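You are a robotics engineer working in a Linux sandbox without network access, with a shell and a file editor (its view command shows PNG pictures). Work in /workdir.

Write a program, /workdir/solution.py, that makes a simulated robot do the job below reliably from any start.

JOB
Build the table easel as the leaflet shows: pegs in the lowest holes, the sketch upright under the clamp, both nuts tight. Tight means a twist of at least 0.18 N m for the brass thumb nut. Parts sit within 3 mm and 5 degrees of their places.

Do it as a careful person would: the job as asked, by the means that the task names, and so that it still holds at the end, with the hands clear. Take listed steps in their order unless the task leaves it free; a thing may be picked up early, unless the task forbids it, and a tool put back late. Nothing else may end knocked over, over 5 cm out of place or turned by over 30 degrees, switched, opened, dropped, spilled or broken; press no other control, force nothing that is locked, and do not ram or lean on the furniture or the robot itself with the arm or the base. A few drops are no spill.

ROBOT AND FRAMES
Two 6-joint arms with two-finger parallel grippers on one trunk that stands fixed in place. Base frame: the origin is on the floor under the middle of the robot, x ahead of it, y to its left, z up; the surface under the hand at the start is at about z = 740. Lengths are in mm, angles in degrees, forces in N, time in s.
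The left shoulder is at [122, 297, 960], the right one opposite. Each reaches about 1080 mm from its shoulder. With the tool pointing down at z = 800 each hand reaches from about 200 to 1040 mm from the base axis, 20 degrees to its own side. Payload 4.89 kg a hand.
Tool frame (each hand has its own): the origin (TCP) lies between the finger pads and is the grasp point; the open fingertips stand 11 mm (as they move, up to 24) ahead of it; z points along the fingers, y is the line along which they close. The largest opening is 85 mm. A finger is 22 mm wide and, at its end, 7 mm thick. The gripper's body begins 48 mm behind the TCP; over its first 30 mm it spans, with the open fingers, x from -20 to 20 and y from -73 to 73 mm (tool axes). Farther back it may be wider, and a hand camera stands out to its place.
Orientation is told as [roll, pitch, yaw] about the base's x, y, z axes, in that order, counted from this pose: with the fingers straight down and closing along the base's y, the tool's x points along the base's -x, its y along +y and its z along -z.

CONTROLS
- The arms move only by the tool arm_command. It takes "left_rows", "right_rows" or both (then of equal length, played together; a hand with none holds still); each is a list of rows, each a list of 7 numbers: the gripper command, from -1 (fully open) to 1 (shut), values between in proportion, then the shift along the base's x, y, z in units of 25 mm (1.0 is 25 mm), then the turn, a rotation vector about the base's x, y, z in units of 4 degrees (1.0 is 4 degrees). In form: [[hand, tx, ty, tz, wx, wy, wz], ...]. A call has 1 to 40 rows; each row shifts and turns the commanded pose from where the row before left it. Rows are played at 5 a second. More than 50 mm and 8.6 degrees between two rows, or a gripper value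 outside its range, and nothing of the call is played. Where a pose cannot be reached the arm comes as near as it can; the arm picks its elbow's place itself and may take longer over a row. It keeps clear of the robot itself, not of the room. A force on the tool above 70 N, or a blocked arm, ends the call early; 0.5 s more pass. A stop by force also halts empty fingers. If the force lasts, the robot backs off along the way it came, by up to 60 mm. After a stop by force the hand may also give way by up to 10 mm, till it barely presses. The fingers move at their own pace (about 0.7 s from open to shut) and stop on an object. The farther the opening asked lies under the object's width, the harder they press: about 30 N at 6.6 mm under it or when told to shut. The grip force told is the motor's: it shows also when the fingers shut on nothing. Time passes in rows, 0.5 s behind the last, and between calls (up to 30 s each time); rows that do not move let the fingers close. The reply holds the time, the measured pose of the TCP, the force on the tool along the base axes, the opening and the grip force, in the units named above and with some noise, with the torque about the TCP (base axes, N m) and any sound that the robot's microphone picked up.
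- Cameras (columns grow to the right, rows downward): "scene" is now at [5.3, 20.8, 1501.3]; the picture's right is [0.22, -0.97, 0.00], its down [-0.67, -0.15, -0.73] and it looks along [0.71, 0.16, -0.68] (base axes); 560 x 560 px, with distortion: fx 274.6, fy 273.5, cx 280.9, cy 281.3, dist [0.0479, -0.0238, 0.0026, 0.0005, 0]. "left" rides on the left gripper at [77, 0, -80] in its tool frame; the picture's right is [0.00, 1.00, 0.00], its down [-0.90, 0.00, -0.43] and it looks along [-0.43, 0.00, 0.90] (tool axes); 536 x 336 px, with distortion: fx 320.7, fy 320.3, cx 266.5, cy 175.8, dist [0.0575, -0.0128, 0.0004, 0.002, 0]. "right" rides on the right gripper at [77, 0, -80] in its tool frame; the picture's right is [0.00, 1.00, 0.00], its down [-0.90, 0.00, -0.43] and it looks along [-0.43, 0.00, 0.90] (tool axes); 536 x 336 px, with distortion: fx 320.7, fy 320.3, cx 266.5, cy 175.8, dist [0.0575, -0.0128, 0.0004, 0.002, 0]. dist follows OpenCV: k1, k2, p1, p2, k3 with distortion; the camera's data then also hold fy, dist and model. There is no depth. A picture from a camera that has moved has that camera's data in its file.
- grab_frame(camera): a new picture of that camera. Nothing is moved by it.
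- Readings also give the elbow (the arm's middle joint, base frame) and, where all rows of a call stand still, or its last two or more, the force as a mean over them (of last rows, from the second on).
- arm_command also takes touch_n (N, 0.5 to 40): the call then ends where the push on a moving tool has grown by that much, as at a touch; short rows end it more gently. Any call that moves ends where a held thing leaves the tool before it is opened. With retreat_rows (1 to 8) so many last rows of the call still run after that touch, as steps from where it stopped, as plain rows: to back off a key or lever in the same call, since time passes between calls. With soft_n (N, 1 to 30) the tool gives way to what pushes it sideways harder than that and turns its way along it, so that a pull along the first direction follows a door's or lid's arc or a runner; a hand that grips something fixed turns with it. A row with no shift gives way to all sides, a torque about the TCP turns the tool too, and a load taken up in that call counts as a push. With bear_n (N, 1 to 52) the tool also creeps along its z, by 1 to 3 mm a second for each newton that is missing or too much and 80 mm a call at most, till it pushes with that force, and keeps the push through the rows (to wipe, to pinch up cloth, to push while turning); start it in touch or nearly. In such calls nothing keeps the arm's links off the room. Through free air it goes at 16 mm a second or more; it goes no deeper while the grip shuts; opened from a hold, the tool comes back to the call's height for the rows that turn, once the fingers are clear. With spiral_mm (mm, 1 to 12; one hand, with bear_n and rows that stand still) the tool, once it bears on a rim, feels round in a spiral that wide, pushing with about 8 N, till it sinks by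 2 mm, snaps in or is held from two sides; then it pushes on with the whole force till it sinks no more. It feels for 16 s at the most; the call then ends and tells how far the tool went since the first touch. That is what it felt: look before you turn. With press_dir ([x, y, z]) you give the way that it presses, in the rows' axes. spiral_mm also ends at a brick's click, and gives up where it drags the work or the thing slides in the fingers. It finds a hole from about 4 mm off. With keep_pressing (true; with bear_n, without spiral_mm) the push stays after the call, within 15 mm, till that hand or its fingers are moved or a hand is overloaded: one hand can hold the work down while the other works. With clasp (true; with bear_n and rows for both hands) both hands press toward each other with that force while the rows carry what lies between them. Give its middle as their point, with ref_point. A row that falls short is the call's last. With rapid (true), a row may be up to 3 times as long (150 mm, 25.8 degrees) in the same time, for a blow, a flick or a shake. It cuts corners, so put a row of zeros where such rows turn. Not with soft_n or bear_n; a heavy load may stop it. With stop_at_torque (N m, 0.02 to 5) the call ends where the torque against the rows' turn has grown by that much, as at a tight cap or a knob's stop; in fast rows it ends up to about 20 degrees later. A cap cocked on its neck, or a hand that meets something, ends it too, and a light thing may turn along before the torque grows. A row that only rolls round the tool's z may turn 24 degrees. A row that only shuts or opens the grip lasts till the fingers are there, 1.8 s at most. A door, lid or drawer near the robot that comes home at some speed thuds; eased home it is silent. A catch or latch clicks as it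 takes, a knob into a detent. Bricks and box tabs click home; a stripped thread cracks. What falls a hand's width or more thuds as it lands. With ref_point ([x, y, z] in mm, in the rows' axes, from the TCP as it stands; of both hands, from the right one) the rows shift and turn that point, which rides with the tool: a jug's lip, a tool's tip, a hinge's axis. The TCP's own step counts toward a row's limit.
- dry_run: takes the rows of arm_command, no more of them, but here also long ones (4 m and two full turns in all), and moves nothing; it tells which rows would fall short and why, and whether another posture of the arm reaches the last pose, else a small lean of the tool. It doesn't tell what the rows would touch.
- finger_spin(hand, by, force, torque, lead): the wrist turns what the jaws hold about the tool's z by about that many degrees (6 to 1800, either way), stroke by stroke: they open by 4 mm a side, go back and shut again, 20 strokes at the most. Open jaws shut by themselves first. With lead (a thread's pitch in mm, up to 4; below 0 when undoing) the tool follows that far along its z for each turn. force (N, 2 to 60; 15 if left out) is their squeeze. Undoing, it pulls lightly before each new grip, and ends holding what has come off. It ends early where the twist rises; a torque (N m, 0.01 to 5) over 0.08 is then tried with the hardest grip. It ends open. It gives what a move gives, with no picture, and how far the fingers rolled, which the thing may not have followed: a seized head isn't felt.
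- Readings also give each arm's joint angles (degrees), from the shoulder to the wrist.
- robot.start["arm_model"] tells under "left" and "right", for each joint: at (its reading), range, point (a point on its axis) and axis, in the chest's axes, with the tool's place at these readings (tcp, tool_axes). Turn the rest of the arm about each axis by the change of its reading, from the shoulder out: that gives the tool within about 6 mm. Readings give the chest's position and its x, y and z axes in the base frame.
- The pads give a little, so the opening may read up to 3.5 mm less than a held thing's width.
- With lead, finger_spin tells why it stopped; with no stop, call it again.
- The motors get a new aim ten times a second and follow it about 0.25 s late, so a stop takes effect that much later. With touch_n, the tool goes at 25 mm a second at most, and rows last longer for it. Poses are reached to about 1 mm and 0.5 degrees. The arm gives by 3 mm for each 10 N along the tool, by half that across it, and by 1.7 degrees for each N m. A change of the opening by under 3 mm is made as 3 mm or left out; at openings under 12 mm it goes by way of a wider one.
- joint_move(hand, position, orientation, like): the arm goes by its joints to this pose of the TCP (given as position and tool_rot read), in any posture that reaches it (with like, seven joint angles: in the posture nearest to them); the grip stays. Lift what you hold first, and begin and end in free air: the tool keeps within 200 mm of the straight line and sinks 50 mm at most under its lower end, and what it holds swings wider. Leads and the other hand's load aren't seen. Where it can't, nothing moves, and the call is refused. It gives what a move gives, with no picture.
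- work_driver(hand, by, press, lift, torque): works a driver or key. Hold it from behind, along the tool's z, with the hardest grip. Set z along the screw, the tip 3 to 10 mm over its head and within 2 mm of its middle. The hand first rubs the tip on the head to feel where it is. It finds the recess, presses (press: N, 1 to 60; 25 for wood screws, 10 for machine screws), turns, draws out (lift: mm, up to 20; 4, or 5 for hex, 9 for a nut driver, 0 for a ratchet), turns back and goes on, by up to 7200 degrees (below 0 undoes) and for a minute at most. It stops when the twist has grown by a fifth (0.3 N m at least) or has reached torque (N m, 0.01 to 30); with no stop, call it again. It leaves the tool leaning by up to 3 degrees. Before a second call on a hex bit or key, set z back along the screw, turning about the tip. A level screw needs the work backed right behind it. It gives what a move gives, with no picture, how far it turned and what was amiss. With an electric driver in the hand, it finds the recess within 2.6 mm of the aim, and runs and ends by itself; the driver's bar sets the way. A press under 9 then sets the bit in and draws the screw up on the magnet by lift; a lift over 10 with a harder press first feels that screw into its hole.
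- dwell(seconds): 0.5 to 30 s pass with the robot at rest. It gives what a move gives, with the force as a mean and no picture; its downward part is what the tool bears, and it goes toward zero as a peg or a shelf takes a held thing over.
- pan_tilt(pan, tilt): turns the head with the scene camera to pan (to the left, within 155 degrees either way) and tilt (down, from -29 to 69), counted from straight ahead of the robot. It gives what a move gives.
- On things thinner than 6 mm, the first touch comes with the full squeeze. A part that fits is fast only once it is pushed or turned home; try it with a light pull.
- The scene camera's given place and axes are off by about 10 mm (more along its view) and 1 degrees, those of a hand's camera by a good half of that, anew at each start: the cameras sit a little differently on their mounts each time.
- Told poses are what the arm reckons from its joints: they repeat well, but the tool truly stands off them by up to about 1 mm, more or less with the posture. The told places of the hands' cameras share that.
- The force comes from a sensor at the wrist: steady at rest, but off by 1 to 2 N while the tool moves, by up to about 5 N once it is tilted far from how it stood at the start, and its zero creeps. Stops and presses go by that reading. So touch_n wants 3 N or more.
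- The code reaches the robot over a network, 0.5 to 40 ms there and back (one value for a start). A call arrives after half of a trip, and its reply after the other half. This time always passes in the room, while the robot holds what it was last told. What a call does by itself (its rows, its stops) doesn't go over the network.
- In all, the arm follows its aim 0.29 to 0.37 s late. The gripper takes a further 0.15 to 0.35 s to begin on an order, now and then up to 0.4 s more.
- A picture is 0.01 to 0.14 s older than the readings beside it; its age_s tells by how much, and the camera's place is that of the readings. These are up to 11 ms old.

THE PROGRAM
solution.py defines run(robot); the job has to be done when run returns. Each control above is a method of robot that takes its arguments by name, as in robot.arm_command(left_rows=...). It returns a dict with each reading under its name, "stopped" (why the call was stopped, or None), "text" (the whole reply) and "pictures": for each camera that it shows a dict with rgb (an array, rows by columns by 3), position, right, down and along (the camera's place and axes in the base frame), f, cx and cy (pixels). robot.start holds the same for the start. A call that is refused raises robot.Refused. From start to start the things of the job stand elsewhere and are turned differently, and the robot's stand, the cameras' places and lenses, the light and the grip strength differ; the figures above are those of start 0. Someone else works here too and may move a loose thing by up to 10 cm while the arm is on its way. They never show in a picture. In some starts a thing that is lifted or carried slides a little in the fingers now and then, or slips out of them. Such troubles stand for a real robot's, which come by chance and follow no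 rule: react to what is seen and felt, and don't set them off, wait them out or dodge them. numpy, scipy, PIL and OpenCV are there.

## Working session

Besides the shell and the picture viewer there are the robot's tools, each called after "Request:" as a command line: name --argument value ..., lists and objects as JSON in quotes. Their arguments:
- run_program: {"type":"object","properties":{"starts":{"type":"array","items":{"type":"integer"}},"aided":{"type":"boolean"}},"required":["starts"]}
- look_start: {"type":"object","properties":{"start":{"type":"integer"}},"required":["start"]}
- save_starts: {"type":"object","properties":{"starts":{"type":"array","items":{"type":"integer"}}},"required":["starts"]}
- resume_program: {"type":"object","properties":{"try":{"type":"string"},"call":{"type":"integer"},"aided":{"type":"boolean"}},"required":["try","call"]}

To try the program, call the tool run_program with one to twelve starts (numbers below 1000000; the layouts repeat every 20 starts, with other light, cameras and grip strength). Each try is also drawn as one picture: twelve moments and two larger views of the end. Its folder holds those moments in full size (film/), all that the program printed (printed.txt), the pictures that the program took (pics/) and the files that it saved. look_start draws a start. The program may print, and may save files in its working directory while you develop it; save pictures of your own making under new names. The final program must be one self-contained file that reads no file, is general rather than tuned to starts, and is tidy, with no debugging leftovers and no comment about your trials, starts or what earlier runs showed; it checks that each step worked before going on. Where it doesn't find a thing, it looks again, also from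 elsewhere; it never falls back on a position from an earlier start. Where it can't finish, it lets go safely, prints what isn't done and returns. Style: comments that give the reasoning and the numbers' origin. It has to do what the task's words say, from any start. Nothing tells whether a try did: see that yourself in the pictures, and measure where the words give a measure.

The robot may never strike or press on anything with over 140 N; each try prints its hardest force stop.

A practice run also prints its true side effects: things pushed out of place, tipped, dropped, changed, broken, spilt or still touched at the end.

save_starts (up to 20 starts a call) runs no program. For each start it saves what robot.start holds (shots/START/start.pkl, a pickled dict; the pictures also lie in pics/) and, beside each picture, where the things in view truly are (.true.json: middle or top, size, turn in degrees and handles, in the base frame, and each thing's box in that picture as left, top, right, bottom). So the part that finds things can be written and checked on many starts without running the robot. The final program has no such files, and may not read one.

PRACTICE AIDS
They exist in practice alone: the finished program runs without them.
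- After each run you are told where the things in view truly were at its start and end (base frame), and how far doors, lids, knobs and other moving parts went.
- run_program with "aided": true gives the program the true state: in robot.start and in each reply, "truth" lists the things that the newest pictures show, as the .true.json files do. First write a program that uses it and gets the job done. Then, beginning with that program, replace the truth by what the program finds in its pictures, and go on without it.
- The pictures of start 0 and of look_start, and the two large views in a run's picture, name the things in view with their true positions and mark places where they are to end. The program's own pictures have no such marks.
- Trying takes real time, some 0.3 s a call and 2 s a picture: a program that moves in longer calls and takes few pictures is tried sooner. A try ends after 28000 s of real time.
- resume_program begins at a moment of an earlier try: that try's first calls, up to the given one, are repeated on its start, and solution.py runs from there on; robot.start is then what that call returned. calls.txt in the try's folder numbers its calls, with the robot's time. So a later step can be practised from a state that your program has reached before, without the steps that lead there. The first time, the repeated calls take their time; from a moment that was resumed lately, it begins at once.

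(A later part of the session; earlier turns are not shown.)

```bash
cd /workdir/dev; python3 - <<'E'
def sub(f,old,new):
    s=open(f).read(); assert s.count(old)==1,(f,old,s.count(old)); open(f,'w').write(s.replace(old,new))
def between(f,a,b,new):
    s=open(f).read(); i=s.index(a); j=s.index(b,i); open(f,'w').write(s[:i]+new+s[j:])
between('p3_parts.py','    s.box((22, 16, POST - 4)','    for k in range(3)','''    s.box((22, 16, POST - 8), shift(0, 0, POST / 2), skip=("-z", "+z"))
    for z, up in ((0, -1), (POST, 1)):      # the ends have chamfers 2 mm wide and 4 mm high
        for side in (-1, 1):
            s.edge((-11, 8 * side, z - 4 * up), (11, 8 * side, z - 4 * up), side * Y, unit((0, 2 * side, up)), step=2)
            s.edge((11 * side, -8, z - 4 * up), (11 * side, 8, z - 4 * up), side * X, unit((2 * side, 0, up)), step=2)
            s.edge((-9, 6 * side, z), (9, 6 * side, z), up * Z, unit((0, 2 * side, up)), step=2)
            s.edge((9 * side, -6, z), (9 * side, 6, z), up * Z, unit((2 * side, 0, up)), step=2)
        s.solids.append((shift(0, 0, z - 2 * up), np.array([9.0, 6.0, 2.0])))
''')
sub('p3_parts.py','''    s.round(shift(), POST, STUD_TIP - 1, 5.6)
    s.ring(shift(0, 0, STUD_TIP), 5.0, outer=True)
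''','''    s.round(shift(), POST, STUD_TIP - 1, 5.8)
    s.ring(shift(0, 0, STUD_TIP), 3.9, outer=True)      # the flat on the stud's chamfered tip
''')
sub('p3_parts.py','''FEET = SOCKETS @ shift(0, 0, -SOCKET_DEPTH)         # heights on the easel count from here
''','''FEET = SOCKETS @ shift(0, 0, -SOCKET_DEPTH)         # the sockets' floors
# A socket is 0.5 mm wider than its upright, which therefore sags back by 0.8 degrees more.
EASEL = FEET @ shift(0, 0, SOCKET_DEPTH / 2) @ rx(-0.8) @ shift(0, 0, -SOCKET_DEPTH / 2)
''')
between('p9_job.py','STEPS += [("peg"','STEPS += [("cup"','''STEPS += [("peg", EASEL @ shift(side * SPAN, 8, LOW_HOLE) @ rx(90)) for side in (1, -1)]
STEPS += [("ledge", EASEL @ shift(0, 0, LEDGE_Z)),
          ("canvas", EASEL @ shift(0, -16.5, LEDGE_Z + BOARD)),
          ("clamp", EASEL @ shift(0, 0, LEDGE_Z + BOARD + CANVAS[2])),
          ("rail", EASEL @ shift(0, 0, POST))]
STEPS += [(kind, EASEL @ shift(side * SPAN, 0, POST + BOARD + z)) for kind, z in (("washer", 0), ("nut", 2)) for side in (-1, 1)]
''')
between('p9_job.py','# How a part goes home','# The camera\'s x, y','''# How a part goes home along its own z. gates: how far from its place it must pass a rim, the
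# first where it meets its mates; stop: how far from its place the fingers must leave it;
# push: the force that shows that it is home, in N; looks: where it is held while the camera
# measures the mates, as (lengthwise, towards the front, over the first gate). A board hides
# what is under it, so it is held aside, and lengthwise once so that the far stud shows too.
Fitting = collections.namedtuple("Fitting", "gates stop push looks")
FITTINGS = {
    "upright": Fitting([SOCKET_DEPTH], 0, 12, [(0, 0, 25), (0, 0, 5)]),
    "peg": Fitting([16], 0, 28, [(0, 0, 25), (0, 0, 5)]),
    "ledge": Fitting([STUD_TIP - LEDGE_Z, POST - LEDGE_Z], 0, 5, [(0, 42, 25)]),
    "canvas": Fitting([6], 0, 3, [(0, 15, 25)]),
    "clamp": Fitting([49, 21, 6], 0, 6, [(0, 55, 25), (70, 55, 25)]),
    "rail": Fitting([STUD_TIP - POST], 0, 6, [(0, 40, 25), (70, 40, 25)]),
    "washer": Fitting([10], 4.5, 3, [(0, 0, 27), (0, 25, 14), (0, -25, 14)]),
    "nut": Fitting([8], 0, 3, [(0, 0, 27), (0, 25, 14), (0, -25, 14)]),
    "cup": Fitting([4], 0, 4, [(0, 0, 40)]),
}
# Where a part is tried again when it lands on a rim, in mm from the first aim. The narrowest
# lead-in, a stud's, catches it from 1.2 mm off, so these leave no gaps.
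PROBES = [(0, 0)] + [(1.9 * np.cos(a), 1.9 * np.sin(a)) for a in np.radians([0, 180, 60, 240, 120, 300])]

''')
sub('p9_job.py','''                way_in = [goal @ shift(0, -fitting.aside, fitting.gates[0] + 25) @ grip.tool]
''','''                way_in = [self.station(goal, grip.tool, fitting, fitting.looks[0])]
''')
sub('p9_job.py','''    def seatings(self, thing, place):
''','''    def station(self, goal, tool, fitting, look=(0, 0, 25)):
        """The tool's pose for one of a fitting's looks; tool is its pose in the part's frame."""
        lengthwise, aside, height = look
        T = goal @ shift(0, 0, fitting.gates[0] + height) @ tool
        front = T[:3, 1] * (-1 if T[:3, 1] @ self.base.pose[:3, 1] > 0 else 1)
        return moved(T, aside * front + lengthwise * np.cross(T[:3, 1], goal[:3, 2]))

    def seatings(self, thing, place):
''')
between('p9_job.py','    def sight_easel(','    def screw(','''    def sight_easel(self, views, but=None):
        easel = [t for t in self.built() if t is not but]
        move, edges = fit(views, easel, self.base.pose, ON_TABLE, self.solids(easel))
        log("  easel", untwist(inv(self.base.pose) @ move @ self.base.pose), edges)  #DEV
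        if edges < 0.4:
            shot("lost", views[-1], easel, self.solids(easel))  #DEV
            raise Trouble("the easel is not where it was")
        self.move_easel(move)

    def line_up(self, arm, place, views):
        """Measure the load and its mates in the same pictures, so that the camera's own
        errors cancel, and return the pose that the load is to end in."""
        thing = arm.load
        views.append(arm.look())
        self.in_hand(arm, views[-1])
        views[-1].load = placed(thing.shape, arm.pose @ thing.held)
        if len(views) == 1:
            self.sight_easel(views)
        mates = sorted(self.built(["upright"]), key=lambda t: gap(t.place, place)[0])
        if thing.kind in ("upright", "cup"):
            mates = [self.base]
        elif thing.kind in ROUND:
            mates = mates[:1]
        for mate in mates:
            # An upright may lean any way within its play, which is 3 mm at its top.
            pivot, sigma = (self.base.pose @ place, (1.5, 1.5, 1, 0.3, 0.3, 0.3)) if mate is self.base else \\
                (mate.pose @ shift(0, 0, SOCKET_DEPTH / 2), (1.2, 1.2, 0.7, 0.6, 0.6, 0.3))
            move, edges = fit(views, [mate], pivot, sigma, self.solids([mate, thing]), (10, 5, 2.5))
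            mate.pose = move @ mate.pose
            log("  mate", untwist(inv(pivot) @ move @ pivot), edges, "top", apply(inv(self.base.pose @ mate.place) @ mate.pose, (0, 0, POST)) - [0, 0, POST])  #DEV
        shot("line_" + thing.kind, views[-1], mates + [Thing(thing.kind, arm.pose @ thing.held)], self.solids(mates + [thing]))  #DEV
        one, two = (t.pose @ inv(t.place) @ place for t in (mates[0], mates[-1]))
        return one @ twist(untwist(inv(one) @ two) / 2)

    def press(self, arm, goal, fitting):
        """Go along the goal's z until the push is reached, in short steps at the gates,
        giving way to side forces. Returns how far the load then is from its place."""
        idle, twist0 = arm.force, arm.torque
        for _ in range(70):
            left = (inv(goal) @ arm.pose @ arm.load.held)[2, 3]
            force = (arm.force - idle) @ goal[:3, :3]
            log("    ", untwist(inv(goal) @ arm.pose @ arm.load.held), force, (arm.torque - twist0) @ goal[:3, :3], arm.width, extra(arm))  #DEV
            # A snug part's friction grows with depth; at the first rim it is still under 9 N.
            push = min(fitting.push, 9) if left > fitting.gates[0] - 2 else fitting.push
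            if force[2] > push or left < (fitting.stop or -4):
                break
            step = np.clip(min(left - gate - 1 for gate in fitting.gates + [0] if left > gate - 5), 2.5, 18)
            # The arm bends by 0.15 mm a newton sideways; under 1.5 N the reading is noise.
            give = np.where(np.abs(force[:2]) > 1.5, 0.15 * force[:2], 0)
            if arm.line(moved(arm.aim, goal[:3, :3] @ [*give, -step]), 4.5, touch_n=push + 4):
                log("    stopped", arm.reply["stopped"], arm.force)  #DEV
                break
        return (inv(goal) @ arm.pose @ arm.load.held)[2, 3]

    def insert(self, arm, goal, fitting):
        """Press the load home; where it lands on a rim, lift it and try beside that spot."""
        thing, height = arm.load, fitting.gates[0] + 2
        for dx, dy in PROBES:
            across = arm.pose[:3, 1]
            aim = moved(goal, dx * np.cross(goal[:3, 2], across) + dy * across)
            arm.settle(aim @ shift(0, 0, height) @ inv(thing.held))
            left = self.press(arm, aim, fitting)
            if left < fitting.stop + 2.5 or thing.kind == "nut":
                return
            log("  stuck", dx, dy, left)  #DEV
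            height = left + 3
            if min(abs(left - gate) for gate in fitting.gates) > 4:
                break
            arm.line(moved(arm.pose, 3 * goal[:3, 2]))
        raise Trouble("the %s sticks %.0f mm short of its place" % (thing.kind, left))

    def seat(self, arm, place):
        thing, fitting = arm.load, FITTINGS[arm.load.kind]
        helper, goal, views = self.other(arm), self.base.pose @ place, []

        def station(*look):
            return self.station(goal, inv(thing.held), fitting, *look)

        self.travel(arm, station(fitting.looks[0]))
        if thing.kind == "peg":
            home = goal @ inv(thing.held)
            self.brace(helper, [station(), home, home @ shift(0, 0, -RETREAT)])
        goal = self.line_up(arm, place, views)
        arm.way_out = station()
        for look in fitting.looks[1:]:
            poses = between(arm.aim, station(look), 12)
            if self.room_along(arm, poses, self.obstacles(arm), close=True) > ENOUGH and not arm.play(poses + poses[-1:]):
                goal = self.line_up(arm, place, views)
        if any(fitting.looks[-1][:2]):
            arm.line(station((0, 0, 10)), 12)
        self.insert(arm, goal, fitting)
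        if thing.kind == "nut":
            self.screw(arm)
        else:
            arm.line(moved(arm.pose, goal[:3, 2] * 0.5))
        self.let_go(arm, arm.pose @ shift(0, 0, -RETREAT))
        thing.place = EASEL @ inv(FEET) @ place if thing.kind == "upright" else place
        for part in self.built():
            part.pose = self.base.pose @ part.place
        if helper.way_out is not None:
            helper.line(helper.way_out)
            helper.way_out = None
            self.park(helper)
        view = arm.look()
        self.sight_easel([view], thing)
        move, edges = fit([view], [thing], thing.pose, (2, 2, 4, 1, 1, 1), self.solids([thing]))
        log("  result", untwist(inv(thing.pose) @ move @ thing.pose), edges)  #DEV
        shot("done_" + thing.kind, view, [t for t in self.built() if t is not thing] + [Thing(thing.kind, move @ thing.pose)])  #DEV

''')
# per-view screens for the load
sub('p4_fit.py','''        self.hang()
        # Brightness''','''        self.load = []      # the boxes of what the hand held, once that is measured
        self.hang()
        # Brightness''')
sub('p4_fit.py','view.pose[:3, 3], screens, 0.8)','view.pose[:3, 3], [*screens, *view.load], 0.8)')
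sub('p5_arm.py','''        return View(self.robot.grab_frame(camera=self.side)["pictures"][self.side], self)''','''        return keep(View(self.robot.grab_frame(camera=self.side)["pictures"][self.side], self))  #DEV
        return View(self.robot.grab_frame(camera=self.side)["pictures"][self.side], self)''')
sub('x_dev.py','def extra(a)','''def keep(v):
    W=DEV['W']; DEV['v']=DEV.get('v',0)+1
    if W.base is not None and DEV['shots']:
        pickle.dump(dict(rgb=v.rgb,f=v.f[0],fy=v.f[1],cx=v.c[0],cy=v.c[1],dist=v.dist,tool=v.tool,width=v.width,side=v.arm.side,mount=v.arm.mount,teal=v.arm.teal,table=W.table,top=W.top,time=v.arm.reply['time_s'],
            things=[(t.kind,t.pose,t.place,t.held) for t in W.things if t.kind in SHAPES]),open('v%03d.pkl'%DEV['v'],'wb'))
    return v
def extra(a)''')
sub('x_dev.py',"    if not DEV['shots']: return\n","    if not DEV['shots']: return\n    v=copy.copy(v); v.load=[]\n")
sub('x_dev.py',"        t=Thing(k,p); t.place=pl; W.things.append(t)\n","""        t=Thing(k,p); t.place=pl; W.things.append(t)
        if pl is not None and k!='base' and k!='cup':
            if abs(gap(pl@(rx(-90) if k=='peg' else shift()),FEET)[1]%30-15)>14.9 and abs((inv(FEET)@pl)[2,2]-(k!='peg'))<1e-6: t.place=EASEL@inv(FEET)@pl
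            t.pose=W.base.pose@t.place
""")
E
python3 build.py strict resume=019_start39:9; python3 t_plan.py 19 | tail -3
```

```text
resume at call [['242', '428.1', 's', 'arm_command'], ['243', '428.2', 's', 'grab_frame']] 428.1
1804 linesTraceback (most recent call last):
  File "/workdir/dev/t_plan.py", line 39, in <module>
    for k,p in STEPS: W.build(k,p)
                      ~~~~~~~^^^^^
  File "/tmp/all_4257.py", line 1560, in build
    return self.seat(hold.arm, hold.place)
           ~~~~~~~~~^^^^^^^^^^^^^^^^^^^^^^
  File "/workdir/dev/t_plan.py", line 22, in seat
    s.travel(arm,goal@shift(0,-f.aside,f.gates[0]+25)@inv(t.held))
                               ^^^^^^^
AttributeError: 'Fitting' object has no attribute 'aside'
```

```bash
cd /workdir/dev; sed -i 's/s.travel(arm,goal@shift(0,-f.aside,f.gates\[0\]+25)@inv(t.held))/s.travel(arm,s.station(goal,inv(t.held),f,f.looks[0]))/' t_plan.py; cat t_plan.py; python3 t_plan.py 19 | tail -3
```

```text
# kinematic rehearsal of the whole job on the surveyed layouts
from offline import *
import time,traceback
g=load('x_dev.py'); globals().update(g); DEV['shots']=False; g['extra']=lambda a:''
def play(self,poses,**o):
    if poses: self.aim=self.pose=poses[-1]
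    self.width=self.grip.width if self.load else self.opening
    self.robot.rows+=len(poses)
Arm.play=play; Arm.look=lambda s:None
def jaws(self,o):
    self.opening=o; self.width=o or self.robot.w
Arm.jaws=jaws
class Sim(Job):
    def sight(s,arm,thing): pass
    def in_hand(s,arm,v): return 1
    def take(s,thing,hold):
        hold.arm.robot.w=hold.grip.width; s.note+=' %s:%s%.0f'%(thing.kind[:3],hold.arm.side[0].upper(),hold.merit); Job.take(s,thing,hold)
    def set_down(s,arm,spot):
        t=arm.load; Job.set_down(s,arm,spot); t.pose=spot; s.note+='>(%d,%d)'%tuple(spot[:2,3])
    def seat(s,arm,turned):
        t=arm.load; f=FITTINGS[t.kind]; goal=s.base.pose@turned
        s.travel(arm,s.station(goal,inv(t.held),f,f.looks[0]))
        if t.kind=='peg': h=s.other(arm); s.brace(h,[goal@shift(0,0,d)@inv(t.held) for d in (46,0)]); h.line(h.way_out)
        arm.line(goal@shift(0,0,f.stop)@inv(t.held)); s.let_go(arm,arm.aim@shift(0,0,-50)); t.place=turned; t.pose=goal; s.park(s.other(arm))
V='-v' in sys.argv
if not V: g['log']=lambda *a:None
for s in [int(a) for a in sys.argv[1:] if a!='-v']:
    t0=time.time(); r=FakeRobot(s); r.rows=0; W=Sim(r); W.note=''; lay=pickle.load(open(f'lay{s}.pkl','rb')); W.top=lay['top']
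    W.things=[Thing(k,T) for k,T in lay['things'] if k not in('nut','washer')]; W.base=W.things[0]; W.base.place=shift(); W.table=W.base.pose[2,3]
    B=[t for t in W.things if t.kind=='block'][0]
    if B.pose[1,0]>0: B.pose=B.pose@rz(180)
    W.things+=[Thing(k,B.pose@T) for k in('nut','washer') for T in SEATS[k]]
    for t in W.things:
        low=t.outline()[:,2].min()-W.table
        if abs(low)<4: t.pose=moved(t.pose,(0,0,-low))
    try:
        W.place_base(); W.note+=' base(%d,%d,%d)'%(*W.base.pose[:2,3],heading(W.base.pose[:3,0])+90)
        W.prepare(); W.note+=' |'
        for k,p in STEPS: W.build(k,p)
    except Trouble as e: W.note+='  !!!! '+str(e)
    print(s,W.note,'rows',r.rows,'%.0fs'%(time.time()-t0),flush=True)
19  base(618,76,6) | upr:L0 upr:L-1 peg:L-1 peg:R-3 led:L0 can:R-1 cla:L0 rai:L0 was:L-6 was:L-7 nut:L-6 nut:L-7 cup:R0 rows 1012 19s
```

Request:
resume_program --try "019_start39" --call 243

```text
start 39: the program ran to its end; ended at 527 s after 62 calls; force stops 0; side effects: ez washer0 is still touched; picture: runs/020_start39/film.png
truly, at the start (base frame, mm): easel base middle [619.0, 77.0, 770.0], turned -84.0 degrees; canvas ledge middle [652.0, 422.0, 749.0], turned -89.0 degrees; sketched canvas middle [764.0, -170.0, 811.0], turned -86.0 degrees; canvas clamp middle [730.0, 357.0, 749.0], turned -86.0 degrees; top rail middle [791.0, 379.0, 746.0], turned -89.0 degrees; steel water cup middle [474.0, -3.0, 765.0], turned -31.0 degrees; easel upright middle [508.0, 367.0, 748.0], turned 3.0 degrees; ledge peg middle [800.0, 62.0, 764.0], turned -117.0 degrees; brass washer middle [546.0, -106.0, 769.0], turned -85.0 degrees; easel upright middle [575.0, 371.0, 748.0], turned -4.0 degrees; ledge peg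 middle [917.0, -122.0, 764.0], turned 40.0 degrees; brass washer middle [550.0, -161.0, 769.0], turned -85.0 degrees; brass thumb nut middle [552.0, -236.0, 767.0], turned -85.0 degrees; brass thumb nut middle [608.0, -232.0, 767.0], turned -85.0 degrees; small parts block middle [575.0, -174.0, 754.0], turned -85.0 degrees; canvas holder middle [764.0, -170.0, 755.0], turned -86.0 degrees
truly, at the end (base frame, mm): easel base middle [629.0, 79.0, 770.0], turned -83.0 degrees; canvas ledge middle [658.0, 82.0, 845.0], turned -83.0 degrees; sketched canvas middle [663.0, 79.0, 912.0], turned -83.0 degrees; canvas clamp middle [682.0, 85.0, 976.0], turned -83.0 degrees; top rail middle [696.0, 85.0, 999.0], turned 96.0 degrees; steel water cup middle [474.0, -3.0, 765.0], turned -31.0 degrees; easel upright middle [682.0, 24.0, 888.0], turned -83.0 degrees; brass washer middle [546.0, -106.0, 769.0], turned -89.0 degrees; brass washer middle [550.0, -161.0, 769.0], turned -85.0 degrees; brass thumb nut middle [552.0, -236.0, 767.0], turned -85.0 degrees; brass thumb nut middle [608.0, -232.0, 767.0], turned -85.0 degrees; small parts block middle [575.0, -174.0, 754.0], turned -85.0 degrees; canvas holder middle [764.0, -170.0, 755.0], turned -86.0 degrees
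.03] [-0.96  0.61 -1.  ] [-0.08 -0.16 -0.01] 49.90 
 471.0      [-0.09 -0.5  -2.84  0.01  0.27  0.03] [-1.17 -0.35 -0.67] [ 0.08 -0.18 -0.  ] 49.90 
 471.9      [-0.06 -0.54 -3.88 -0.09  0.06  0.09] [-0.59 -0.75  3.83] [-0.04 -0.13 -0.  ] 49.90 
 472.8      [ 0.03 -0.63 -4.   -0.09  0.08 -0.01] [-0.66 -0.52  8.05] [-0.18 -0.11  0.  ] 49.90 
 476.9   easel [ 0.2  -0.86 -1.96  0.    0.   -0.19] 0.91
 476.9   result [ 0.04 -0.25 -2.16  0.28  0.19  0.26] 0.94
 476.9 == checkpoint 10
 476.9 take rail left merit -5.8 cost 2.2 opening 46
 484.9   arrived 1.34 0.30
 484.9 sight rail [ 1.06  0.48 -0.62 -0.   -0.   -0.18] 0.98
 487.8   down [-0.13 -0.25 -0.03 -0.21  0.1   0.29] [-0.1 -0.5  2. ] None 
 489.5   shut [-0.13 -0.25 -0.03 -0.21  0.1   0.29] 24.00 23.90 [ 0.44 -0.27  2.  ]
 498.3   arrived 0.97 0.26
 498.3   in hand [-0.26 -0.04  0.88 -0.04 -0.25 -0.15] 0.92
 498.3   easel [ 0.5  -0.25 -1.31  0.    0.   -0.09] 0.84
 498.3   mate [-0.02 -0.05 -0.11  0.   -0.01  0.01] 0.93 top [-0.07 -0.06 -0.11]
 498.3   mate [-0.13 -0.02  0.05  0.02 -0.13  0.  ] 0.57 top [-0.62 -0.08  0.05]
 500.6   in hand [-0.05  0.02  0.09  0.01 -0.02  0.01] 0.95
 500.6   mate [-0.01 -0.04 -0.1  -0.   -0.01  0.01] 0.92 top [-0.11 -0.09 -0.21]
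 500.6   mate [ 0.03 -0.01 -0.1   0.01  0.07  0.  ] 0.83 top [-0.33 -0.13 -0.05]
 507.4      [-0.34 -0.38 23.84  0.22 -0.16 -0.17] [0. 0. 0.] [0. 0. 0.] 24.00 
 508.3      [ 0.66  0.06 21.19  0.12 -0.16 -0.2 ] [ 0.35  0.47 -0.01] [-0.07  0.03 -0.02] 24.00 
 509.2      [ 0.46  0.43 19.11  0.22 -0.16 -0.17] [-0.11 -0.18  0.47] [0.02 0.01 0.  ] 24.00 
 510.1      [ 0.44 -0.18 16.96  0.22 -0.16 -0.17] [-0.19 -0.6  -1.03] [ 0.07 -0.09  0.03] 24.00 
 511.6      [ 0.35  0.22  0.44  0.22 -0.16 -0.17] [ 0.38 -0.11 -0.73] [0.   0.01 0.01] 24.00 
 512.5      [ 0.59  0.34 -0.85  0.22 -0.26 -0.19] [0.75 0.04 2.04] [-0.03  0.04 -0.01] 24.00 
 513.4      [ 0.48 -0.1  -0.83  0.33 -0.36 -0.18] [ 0.13 -0.22  7.49] [ 0.01 -0.03  0.  ] 24.00 
 517.3   easel [-0.13 -0.04  0.31 -0.   -0.    0.13] 0.85
 517.3   result [ 0.4   0.34  1.26  0.01  0.91 -0.42] 0.83
 517.3 == checkpoint 11
 517.3 take washer left merit -5.7 cost 0.0 opening 43
 521.8   arrived 1.40 0.50
 521.8 sight washer [-0.33  1.27 -0.03  0.    0.    0.  ] 0.84
 524.8   down [ 0.13 -0.05 -0.75  0.    0.2  -0.19] [-0.2  0.8  0.8] None 
 527.3   shut [ 0.13 -0.05 -0.75  0.    0.2  -0.19] 0.00 13.50 [-2.01  0.92  7.59]
While fitting the washer: the fingers did not close on the washer.
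 527.3 TROUBLE ['', '']
```

```bash
cd /workdir/runs/020_start39; head -24 printed.txt | cut -c1-150; ls *.jpg film; cd /workdir/dev; python3 -c "
from mont import mont
import glob
f=sorted(glob.glob('/workdir/runs/020_start39/s*.jpg'))
mont([f[i] for i in (1,2,3,6,7,8)],'/workdir/m0.png',2,0.8)"
```

```text
 428.2 take clamp left merit 0.0 cost 0.0 opening 72
 434.3   arrived 0.64 0.30
 437.6   arrived 0.64 0.37
 437.6 sight clamp [ 0.91  0.26  0.16 -0.    0.   -0.08] 0.98
 440.6   down [-0.11 -0.16  1.02  0.3   0.2  -0.  ] [-0.8  0.2  0.2] None 
 442.5   shut [-0.11 -0.16  1.02  0.3   0.2  -0.  ] 49.90 23.60 [-0.59  0.05  0.12]
 449.3   arrived 1.02 0.30
 449.3   in hand [ 0.19  0.01  0.3   0.03 -0.1   0.02] 0.96
 449.3   easel [-1.2  -0.94 -0.24 -0.   -0.    0.3 ] 0.85
 449.3   mate [-0.17 -0.27 -0.12 -0.05  0.04  0.02] 0.83 top [-0.02 -0.06 -0.12]
 449.3   mate [-0.    0.01  0.    0.03  0.02  0.  ] 0.75 top [ 0.07 -0.12 -0.  ]
 451.6   in hand [-0.02  0.01 -0.03 -0.01 -0.06 -0.01] 0.95
 451.6   mate [-0.14 -0.26 -0.11 -0.05  0.03  0.02] 0.82 top [-0.05 -0.13 -0.23]
 451.6   mate [-0.48  0.34 -0.31 -0.07  0.38 -0.01] 0.82 top [ 1.04  0.48 -0.31]
 458.6      [ 0.17  0.02 51.2   0.01  0.27  0.03] [0. 0. 0.] [0. 0. 0.] 49.90 
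 459.5      [ 0.07 -0.34 48.79  0.01  0.27  0.03] [-0.53  0.1  -1.3 ] [ 0.   -0.07 -0.  ] 49.90 
 460.4      [ 0.17  0.36 45.57  0.01  0.27  0.03] [-0.27 -0.39 -0.99] [ 0.08 -0.06 -0.  ] 49.90 
 461.2      [ 0.13 -0.29 43.1   0.01  0.27  0.03] [-0.54  0.85 -1.46] [-0.11 -0.09 -0.01] 49.90 
 462.8      [-0.08  0.02 25.86  0.01  0.27  0.03] [-0.82  0.08 -1.  ] [-0.   -0.11 -0.01] 49.90 
 463.6      [-0.17  0.2  21.72  0.01  0.27  0.03] [-0.65 -0.19 -0.75] [ 0.06 -0.12 -0.01] 49.90 
 464.5      [-0.21 -0.42 19.06  0.01  0.27  0.03] [-0.72 -0.13  0.08] [ 0.03 -0.11  0.01] 49.90 
 465.4      [-0.31  0.12 16.82  0.01  0.27  0.03] [-0.77  0.32 -0.14] [-0.02 -0.12 -0.01] 49.90 
 466.3      [-0.36 -0.56 13.94  0.01  0.27  0.03] [-0.71  0.3  -1.67] [-0.   -0.12 -0.01] 49.90 
 467.4      [-0.42 -0.46  7.45  0.01  0.27  0.03] [-0.59  0.45 -1.44] [-0.04 -0.09 -0.01] 49.90 
s001_sight_clamp.jpg
s002_line_clamp.jpg
s003_line_clamp.jpg
s004_done_clamp.jpg
s005_sight_rail.jpg
s006_line_rail.jpg
s007_line_rail.jpg
s008_done_rail.jpg
s009_sight_washer.jpg

film:
00_394s.png
01_415s.png
02_415s.png
03_438s.png
04_438s.png
05_461s.png
06_461s.png
07_488s.png
08_488s.png
09_514s.png
10_514s.png
11_527s.png
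```

View /workdir/m0.png

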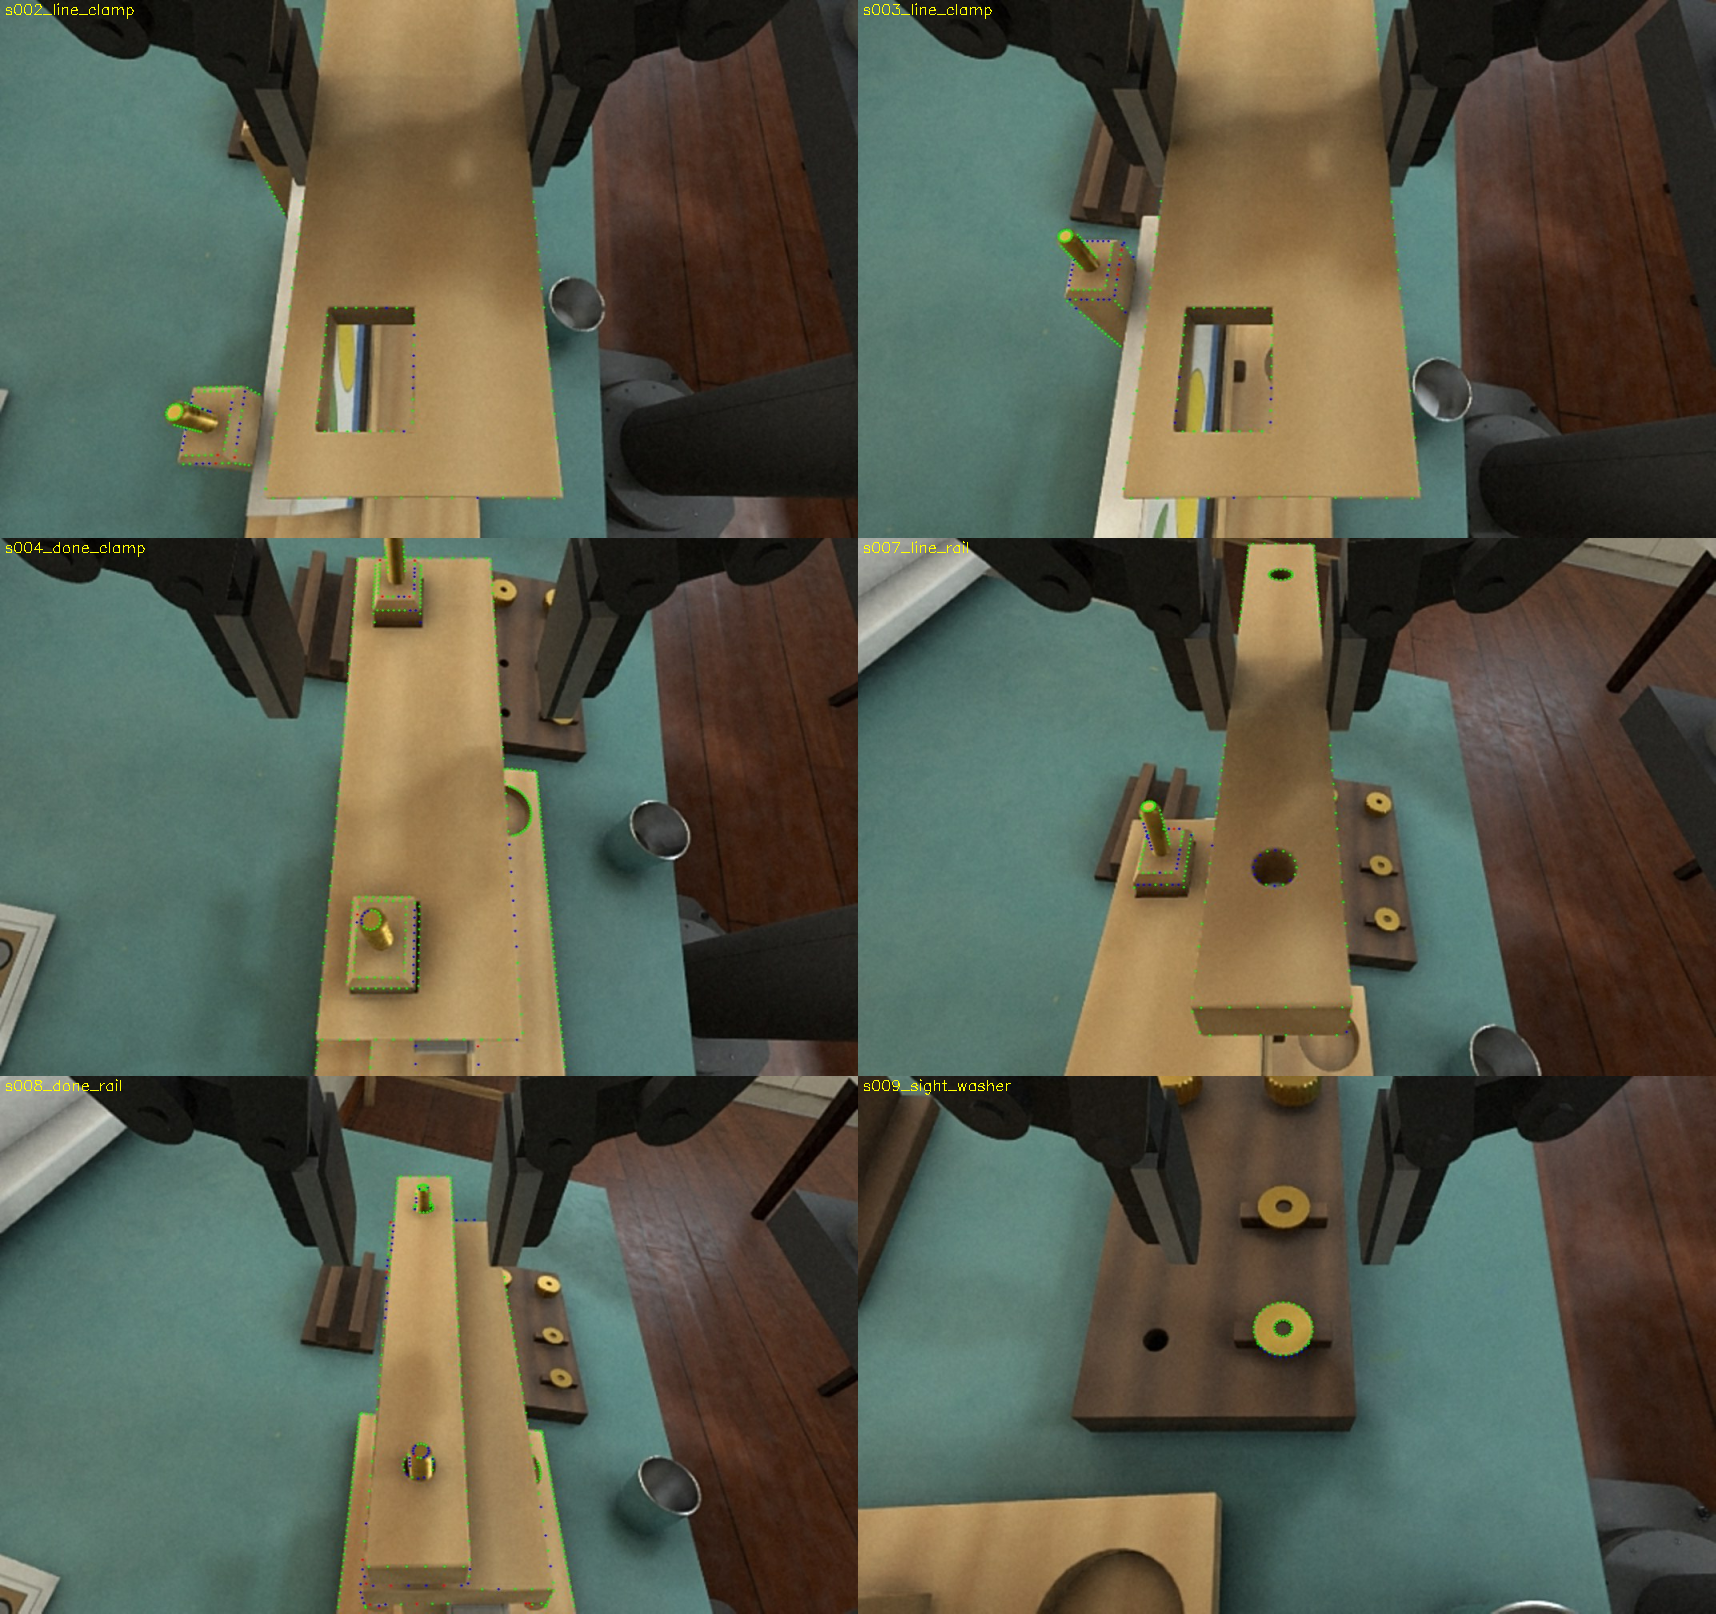

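View /workdir/runs/020_start39/film.png

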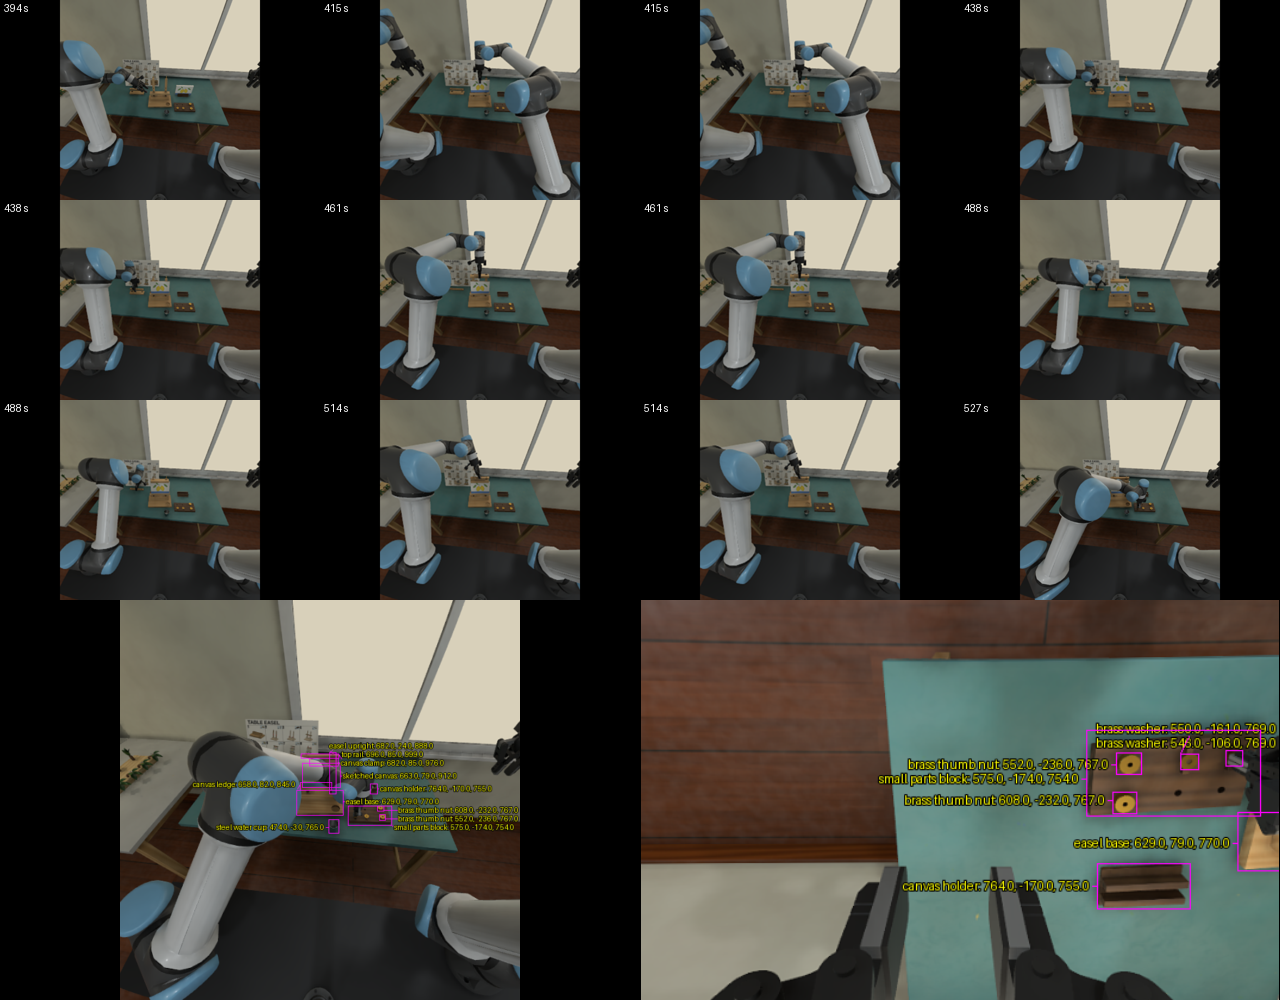

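```bash
cd /workdir/dev; python3 - <<'E'
import pickle,glob,numpy as np
np.set_printoptions(precision=2,suppress=True)
for f in sorted(glob.glob('/workdir/runs/020_start39/v*.pkl')):
    d=pickle.load(open(f,'rb')); print(f[-8:],d['side'],d['width'],d['tool'][:3,3],'table %.2f'%d['table'],[(k,p[:3,3]) for k,p,_,_ in d['things'] if k in('base','washer','block')])
print(d['mount'],d['tool'])
E
tail -5 /workdir/runs/020_start39/calls.txt
```

```text
v001.pkl left 72.3 [728.2 356.3 815.3] table 739.70 [('base', array([629.4 ,  77.95, 742.28])), ('block', array([ 575.23, -174.68,  738.09])), ('washer', array([ 545.19, -107.  ,  766.24])), ('washer', array([ 549.86, -161.8 ,  766.43]))]
v002.pkl left 49.9 [ 645.2   79.2 1073.8] table 739.70 [('base', array([629.4 ,  77.95, 742.28])), ('block', array([ 575.23, -174.68,  738.09])), ('washer', array([ 545.19, -107.  ,  766.24])), ('washer', array([ 549.86, -161.8 ,  766.43]))]
v003.pkl left 49.9 [ 652.6   11.  1073.6] table 739.70 [('base', array([628.32,  79.04, 742.04])), ('block', array([ 575.23, -174.68,  738.09])), ('washer', array([ 545.19, -107.  ,  766.24])), ('washer', array([ 549.86, -161.8 ,  766.43]))]
v004.pkl left 62.4 [ 691.5   84.8 1029.7] table 739.70 [('base', array([628.32,  79.04, 742.04])), ('block', array([ 575.23, -174.68,  738.09])), ('washer', array([ 545.19, -107.  ,  766.24])), ('washer', array([ 549.86, -161.8 ,  766.43]))]
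v005.pkl left 46.4 [789.8 371.1 819. ] table 739.70 [('base', array([627.5 ,  78.74, 740.09])), ('block', array([ 575.23, -174.68,  738.09])), ('washer', array([ 545.19, -107.  ,  766.24])), ('washer', array([ 549.86, -161.8 ,  766.43]))]
v006.pkl left 24.0 [ 667.8   90.3 1073.6] table 739.70 [('base', array([627.5 ,  78.74, 740.09])), ('block', array([ 575.23, -174.68,  738.09])), ('washer', array([ 545.19, -107.  ,  766.24])), ('washer', array([ 549.86, -161.8 ,  766.43]))]
v007.pkl left 24.0 [ 675.9   20.1 1073.6] table 739.70 [('base', array([627.3 ,  78.21, 738.77])), ('block', array([ 575.23, -174.68,  738.09])), ('washer', array([ 545.19, -107.  ,  766.24])), ('washer', array([ 549.86, -161.8 ,  766.43]))]
v008.pkl left 36.0 [ 704.5  105.6 1062.5] table 739.70 [('base', array([627.3 ,  78.21, 738.77])), ('block', array([ 575.23, -174.68,  738.09])), ('washer', array([ 545.19, -107.  ,  766.24])), ('washer', array([ 549.86, -161.8 ,  766.43]))]
v009.pkl left 43.2 [ 545.7 -108.3  842.7] table 739.70 [('base', array([627.25,  78.34, 739.08])), ('block', array([ 575.23, -174.68,  738.09])), ('washer', array([ 545.19, -107.  ,  766.24])), ('washer', array([ 549.86, -161.8 ,  766.43]))]
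[[  0.    -0.9   -0.43  82.67]
 [  1.     0.     0.    -2.69]
 [ -0.    -0.43   0.9  -91.16]
 [  0.     0.     0.     1.  ]] [[  -0.08    1.      0.    545.7 ]
 [   1.      0.08   -0.01 -108.3 ]
 [  -0.01    0.     -1.    842.7 ]
 [   0.      0.      0.      1.  ]]
301 517.3 s grab_frame
302 521.8 s arm_command
303 521.9 s grab_frame
304 524.8 s arm_command
305 527.3 s arm_command
```

```bash
cd /workdir/runs/020_start39; ls pics | tail -8; cd /workdir/dev;  python3 -c "
from mont import mont
import glob
f=sorted(glob.glob('/workdir/runs/020_start39/pics/*left.png'))
print(f[-2:])
"; cat > y1.py <<'E'
def run(robot):
    print(robot.start['text'] if 'text' in robot.start else '')
    p=robot.grab_frame(camera='left')['pictures']['left']['rgb']; cv2.imwrite('a_left.png',cv2.resize(p[::-1,::-1,::-1],None,fx=2.5,fy=2.5,interpolation=cv2.INTER_CUBIC))
E
python3 build.py y1.py
```

```text
327_left.json
327_left.png
329_left.json
329_left.png
345_left.json
345_left.png
347_left.json
347_left.png
['/workdir/runs/020_start39/pics/345_left.png', '/workdir/runs/020_start39/pics/347_left.png']
1809 lines
```

Request:
resume_program --try "020_start39" --call 305

```text
start 39: the program ran to its end; ended at 527 s after 1 calls; force stops 0; side effects: ez washer0 is still touched; picture: runs/021_start39/film.png
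truly, at the start (base frame, mm): easel base middle [619.0, 77.0, 770.0], turned -84.0 degrees; canvas ledge middle [652.0, 422.0, 749.0], turned -89.0 degrees; sketched canvas middle [764.0, -170.0, 811.0], turned -86.0 degrees; canvas clamp middle [730.0, 357.0, 749.0], turned -86.0 degrees; top rail middle [791.0, 379.0, 746.0], turned -89.0 degrees; steel water cup middle [474.0, -3.0, 765.0], turned -31.0 degrees; easel upright middle [508.0, 367.0, 748.0], turned 3.0 degrees; ledge peg middle [800.0, 62.0, 764.0], turned -117.0 degrees; brass washer middle [546.0, -106.0, 769.0], turned -85.0 degrees; easel upright middle [575.0, 371.0, 748.0], turned -4.0 degrees; ledge peg middle [917.0, -122.0, 764.0], turned 40.0 degrees; brass washer middle [550.0, -161.0, 769.0], turned -85.0 degrees; brass thumb nut middle [552.0, -236.0, 767.0], turned -85.0 degrees; brass thumb nut middle [608.0, -232.0, 767.0], turned -85.0 degrees; small parts block middle [575.0, -174.0, 754.0], turned -85.0 degrees; canvas holder middle [764.0, -170.0, 755.0], turned -86.0 degrees
truly, at the end (base frame, mm): easel base middle [629.0, 79.0, 770.0], turned -83.0 degrees; canvas ledge middle [658.0, 82.0, 845.0], turned -83.0 degrees; sketched canvas middle [663.0, 79.0, 912.0], turned -83.0 degrees; canvas clamp middle [682.0, 85.0, 976.0], turned -83.0 degrees; top rail middle [696.0, 85.0, 999.0], turned 96.0 degrees; steel water cup middle [474.0, -3.0, 765.0], turned -31.0 degrees; easel upright middle [682.0, 24.0, 888.0], turned -83.0 degrees; brass washer middle [546.0, -106.0, 769.0], turned -89.0 degrees; brass washer middle [550.0, -161.0, 769.0], turned -85.0 degrees; brass thumb nut middle [552.0, -236.0, 767.0], turned -85.0 degrees; brass thumb nut middle [608.0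, -232.0, 767.0], turned -85.0 degrees; small parts block middle [575.0, -174.0, 754.0], turned -85.0 degrees; canvas holder middle [764.0, -170.0, 755.0], turned -86.0 degrees
time_s: 527.3
left_position: [544.4, -105.2, 792.8]
left_tool_rot: [0.0, 0.1, -85.0]
left_contact_force: [-2.8, 1.4, 10.1]
left_mean force: [-2.01, 0.92, 7.59]
left_ft_torque: [0.01, -0.02, 0.01]
left_width: 0.0
left_gripper_force: 14.6
left_joint angles: [36.5, 43.0, 0.0, 84.1, 127.0, 90.0, -48.5]
left_elbow: [289.2, 241.9, 1271.0]
right_position: [469.9, -460.2, 1161.1]
right_tool_rot: [0.1, -0.2, -0.2]
right_contact_force: [0.7, 0.2, 0.0]
right_mean force: [0.92, 0.54, 0.1]
right_ft_torque: [-0.02, 0.11, -0.01]
right_width: 28.0
right_gripper_force: 0.1
right_joint angles: [-24.7, -13.9, 0.0, 99.5, 85.7, 89.8, -24.5]
right_elbow: [-30.0, -371.1, 1373.0]
left joints allow a turn about the tool's z of: [120.0, -220.0]
chest position: [-0.2, 0.2, 960.0]
chest axes: [[1.0, 0.0, 0.0002], [0.0, 1.0, -0.0001], [-0.0002, 0.0001, 1.0]]
head pan, tilt: [6.4, 50.0]
```

View /workdir/runs/021_start39/a_left.png

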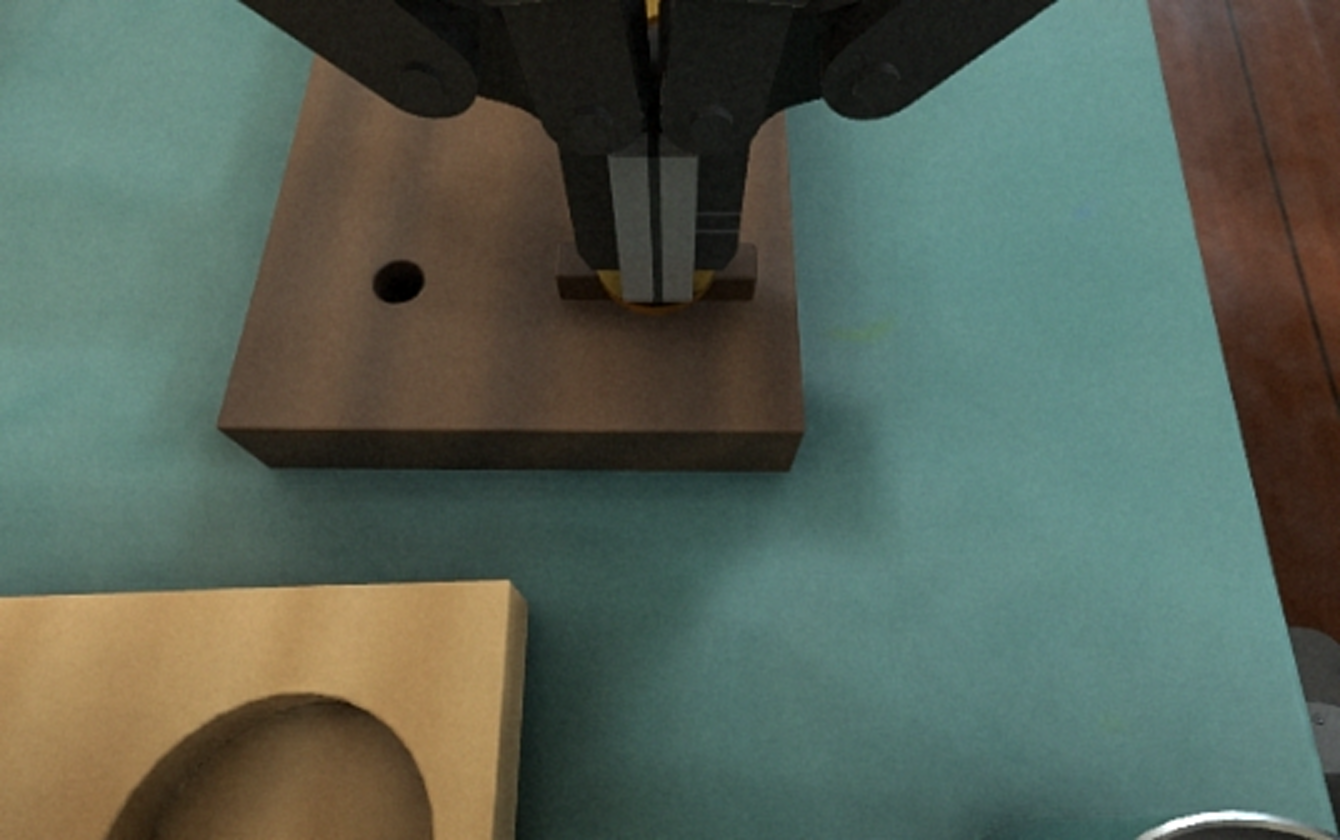

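```bash
cd /workdir/dev; cat > ed.py <<'E'
def sub(f,old,new):
    s=open(f).read(); assert s.count(old)==1,(f,old,s.count(old)); open(f,'w').write(s.replace(old,new))
def between(f,a,b,new):
    s=open(f).read(); i=s.index(a); j=s.index(b,i) if b else len(s); open(f,'w').write(s[:i]+new+s[j:])
E
python3 - <<'E'
from ed import *
sub('p8_hands.py','''                options = []
                for spare, cost in ((22, 0), (14, 2), (9, 5)) if poses[0][2, 2] < -0.4 else ():
''','''                if poses[0][2, 2] > -0.4 or self.room_along(arm, poses[:1], obstacles, hold.grip.width, close=True) < ENOUGH:
                    continue
                options = []
                for spare, cost in ((22, 0), (14, 2), (9, 5)):
''')
sub('p7_sight.py','''ON_TABLE = (10, 10, 0.7, 1e-3, 1e-3, 5)     # how far a resting thing's pose may be off: mm, degrees
''','''# How far a resting thing's pose may be off, in mm and degrees. From afar, its height is better
# taken from what it lies on; close up, the arm's own error of up to 1 mm shows in it.
FROM_AFAR = (10, 10, 1e-3, 1e-3, 1e-3, 5)
CLOSE_UP = (10, 10, 0.7, 1e-3, 1e-3, 5)
''')
sub('p7_sight.py','place, ON_TABLE, screens','place, FROM_AFAR, screens')
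sub('p8_hands.py','ON_TABLE','CLOSE_UP')
sub('p9_job.py','guess, ON_TABLE','guess, FROM_AFAR')
sub('p9_job.py','(2, 2, 0.7, 1e-3, 1e-3, 1e-3)','(2, 2, 1e-3, 1e-3, 1e-3, 1e-3)')
sub('p9_job.py','''        move, edges = fit(views, easel, self.base.pose, ON_TABLE, self.solids(easel))
''','''        self.move_easel(shift(0, 0, self.table - self.base.pose[2, 3]))
        move, edges = fit(views, easel, self.base.pose, CLOSE_UP, self.solids(easel))
''')
sub('x_dev.py',"    return st['step']","""    B=[t for t in W.things if t.kind=='block']
    if B:
        dz=W.table-B[0].pose[2,3]
        for t in W.loose('washer')+W.loose('nut')+B: t.pose=moved(t.pose,(0,0,dz))
    return st['step']""")
E
python3 build.py strict resume=020_start39:11 stop=13
```

```text
resume at call [['300', '517.3', 's', 'arm_command'], ['301', '517.3', 's', 'grab_frame']] 517.3
1814 lines
```

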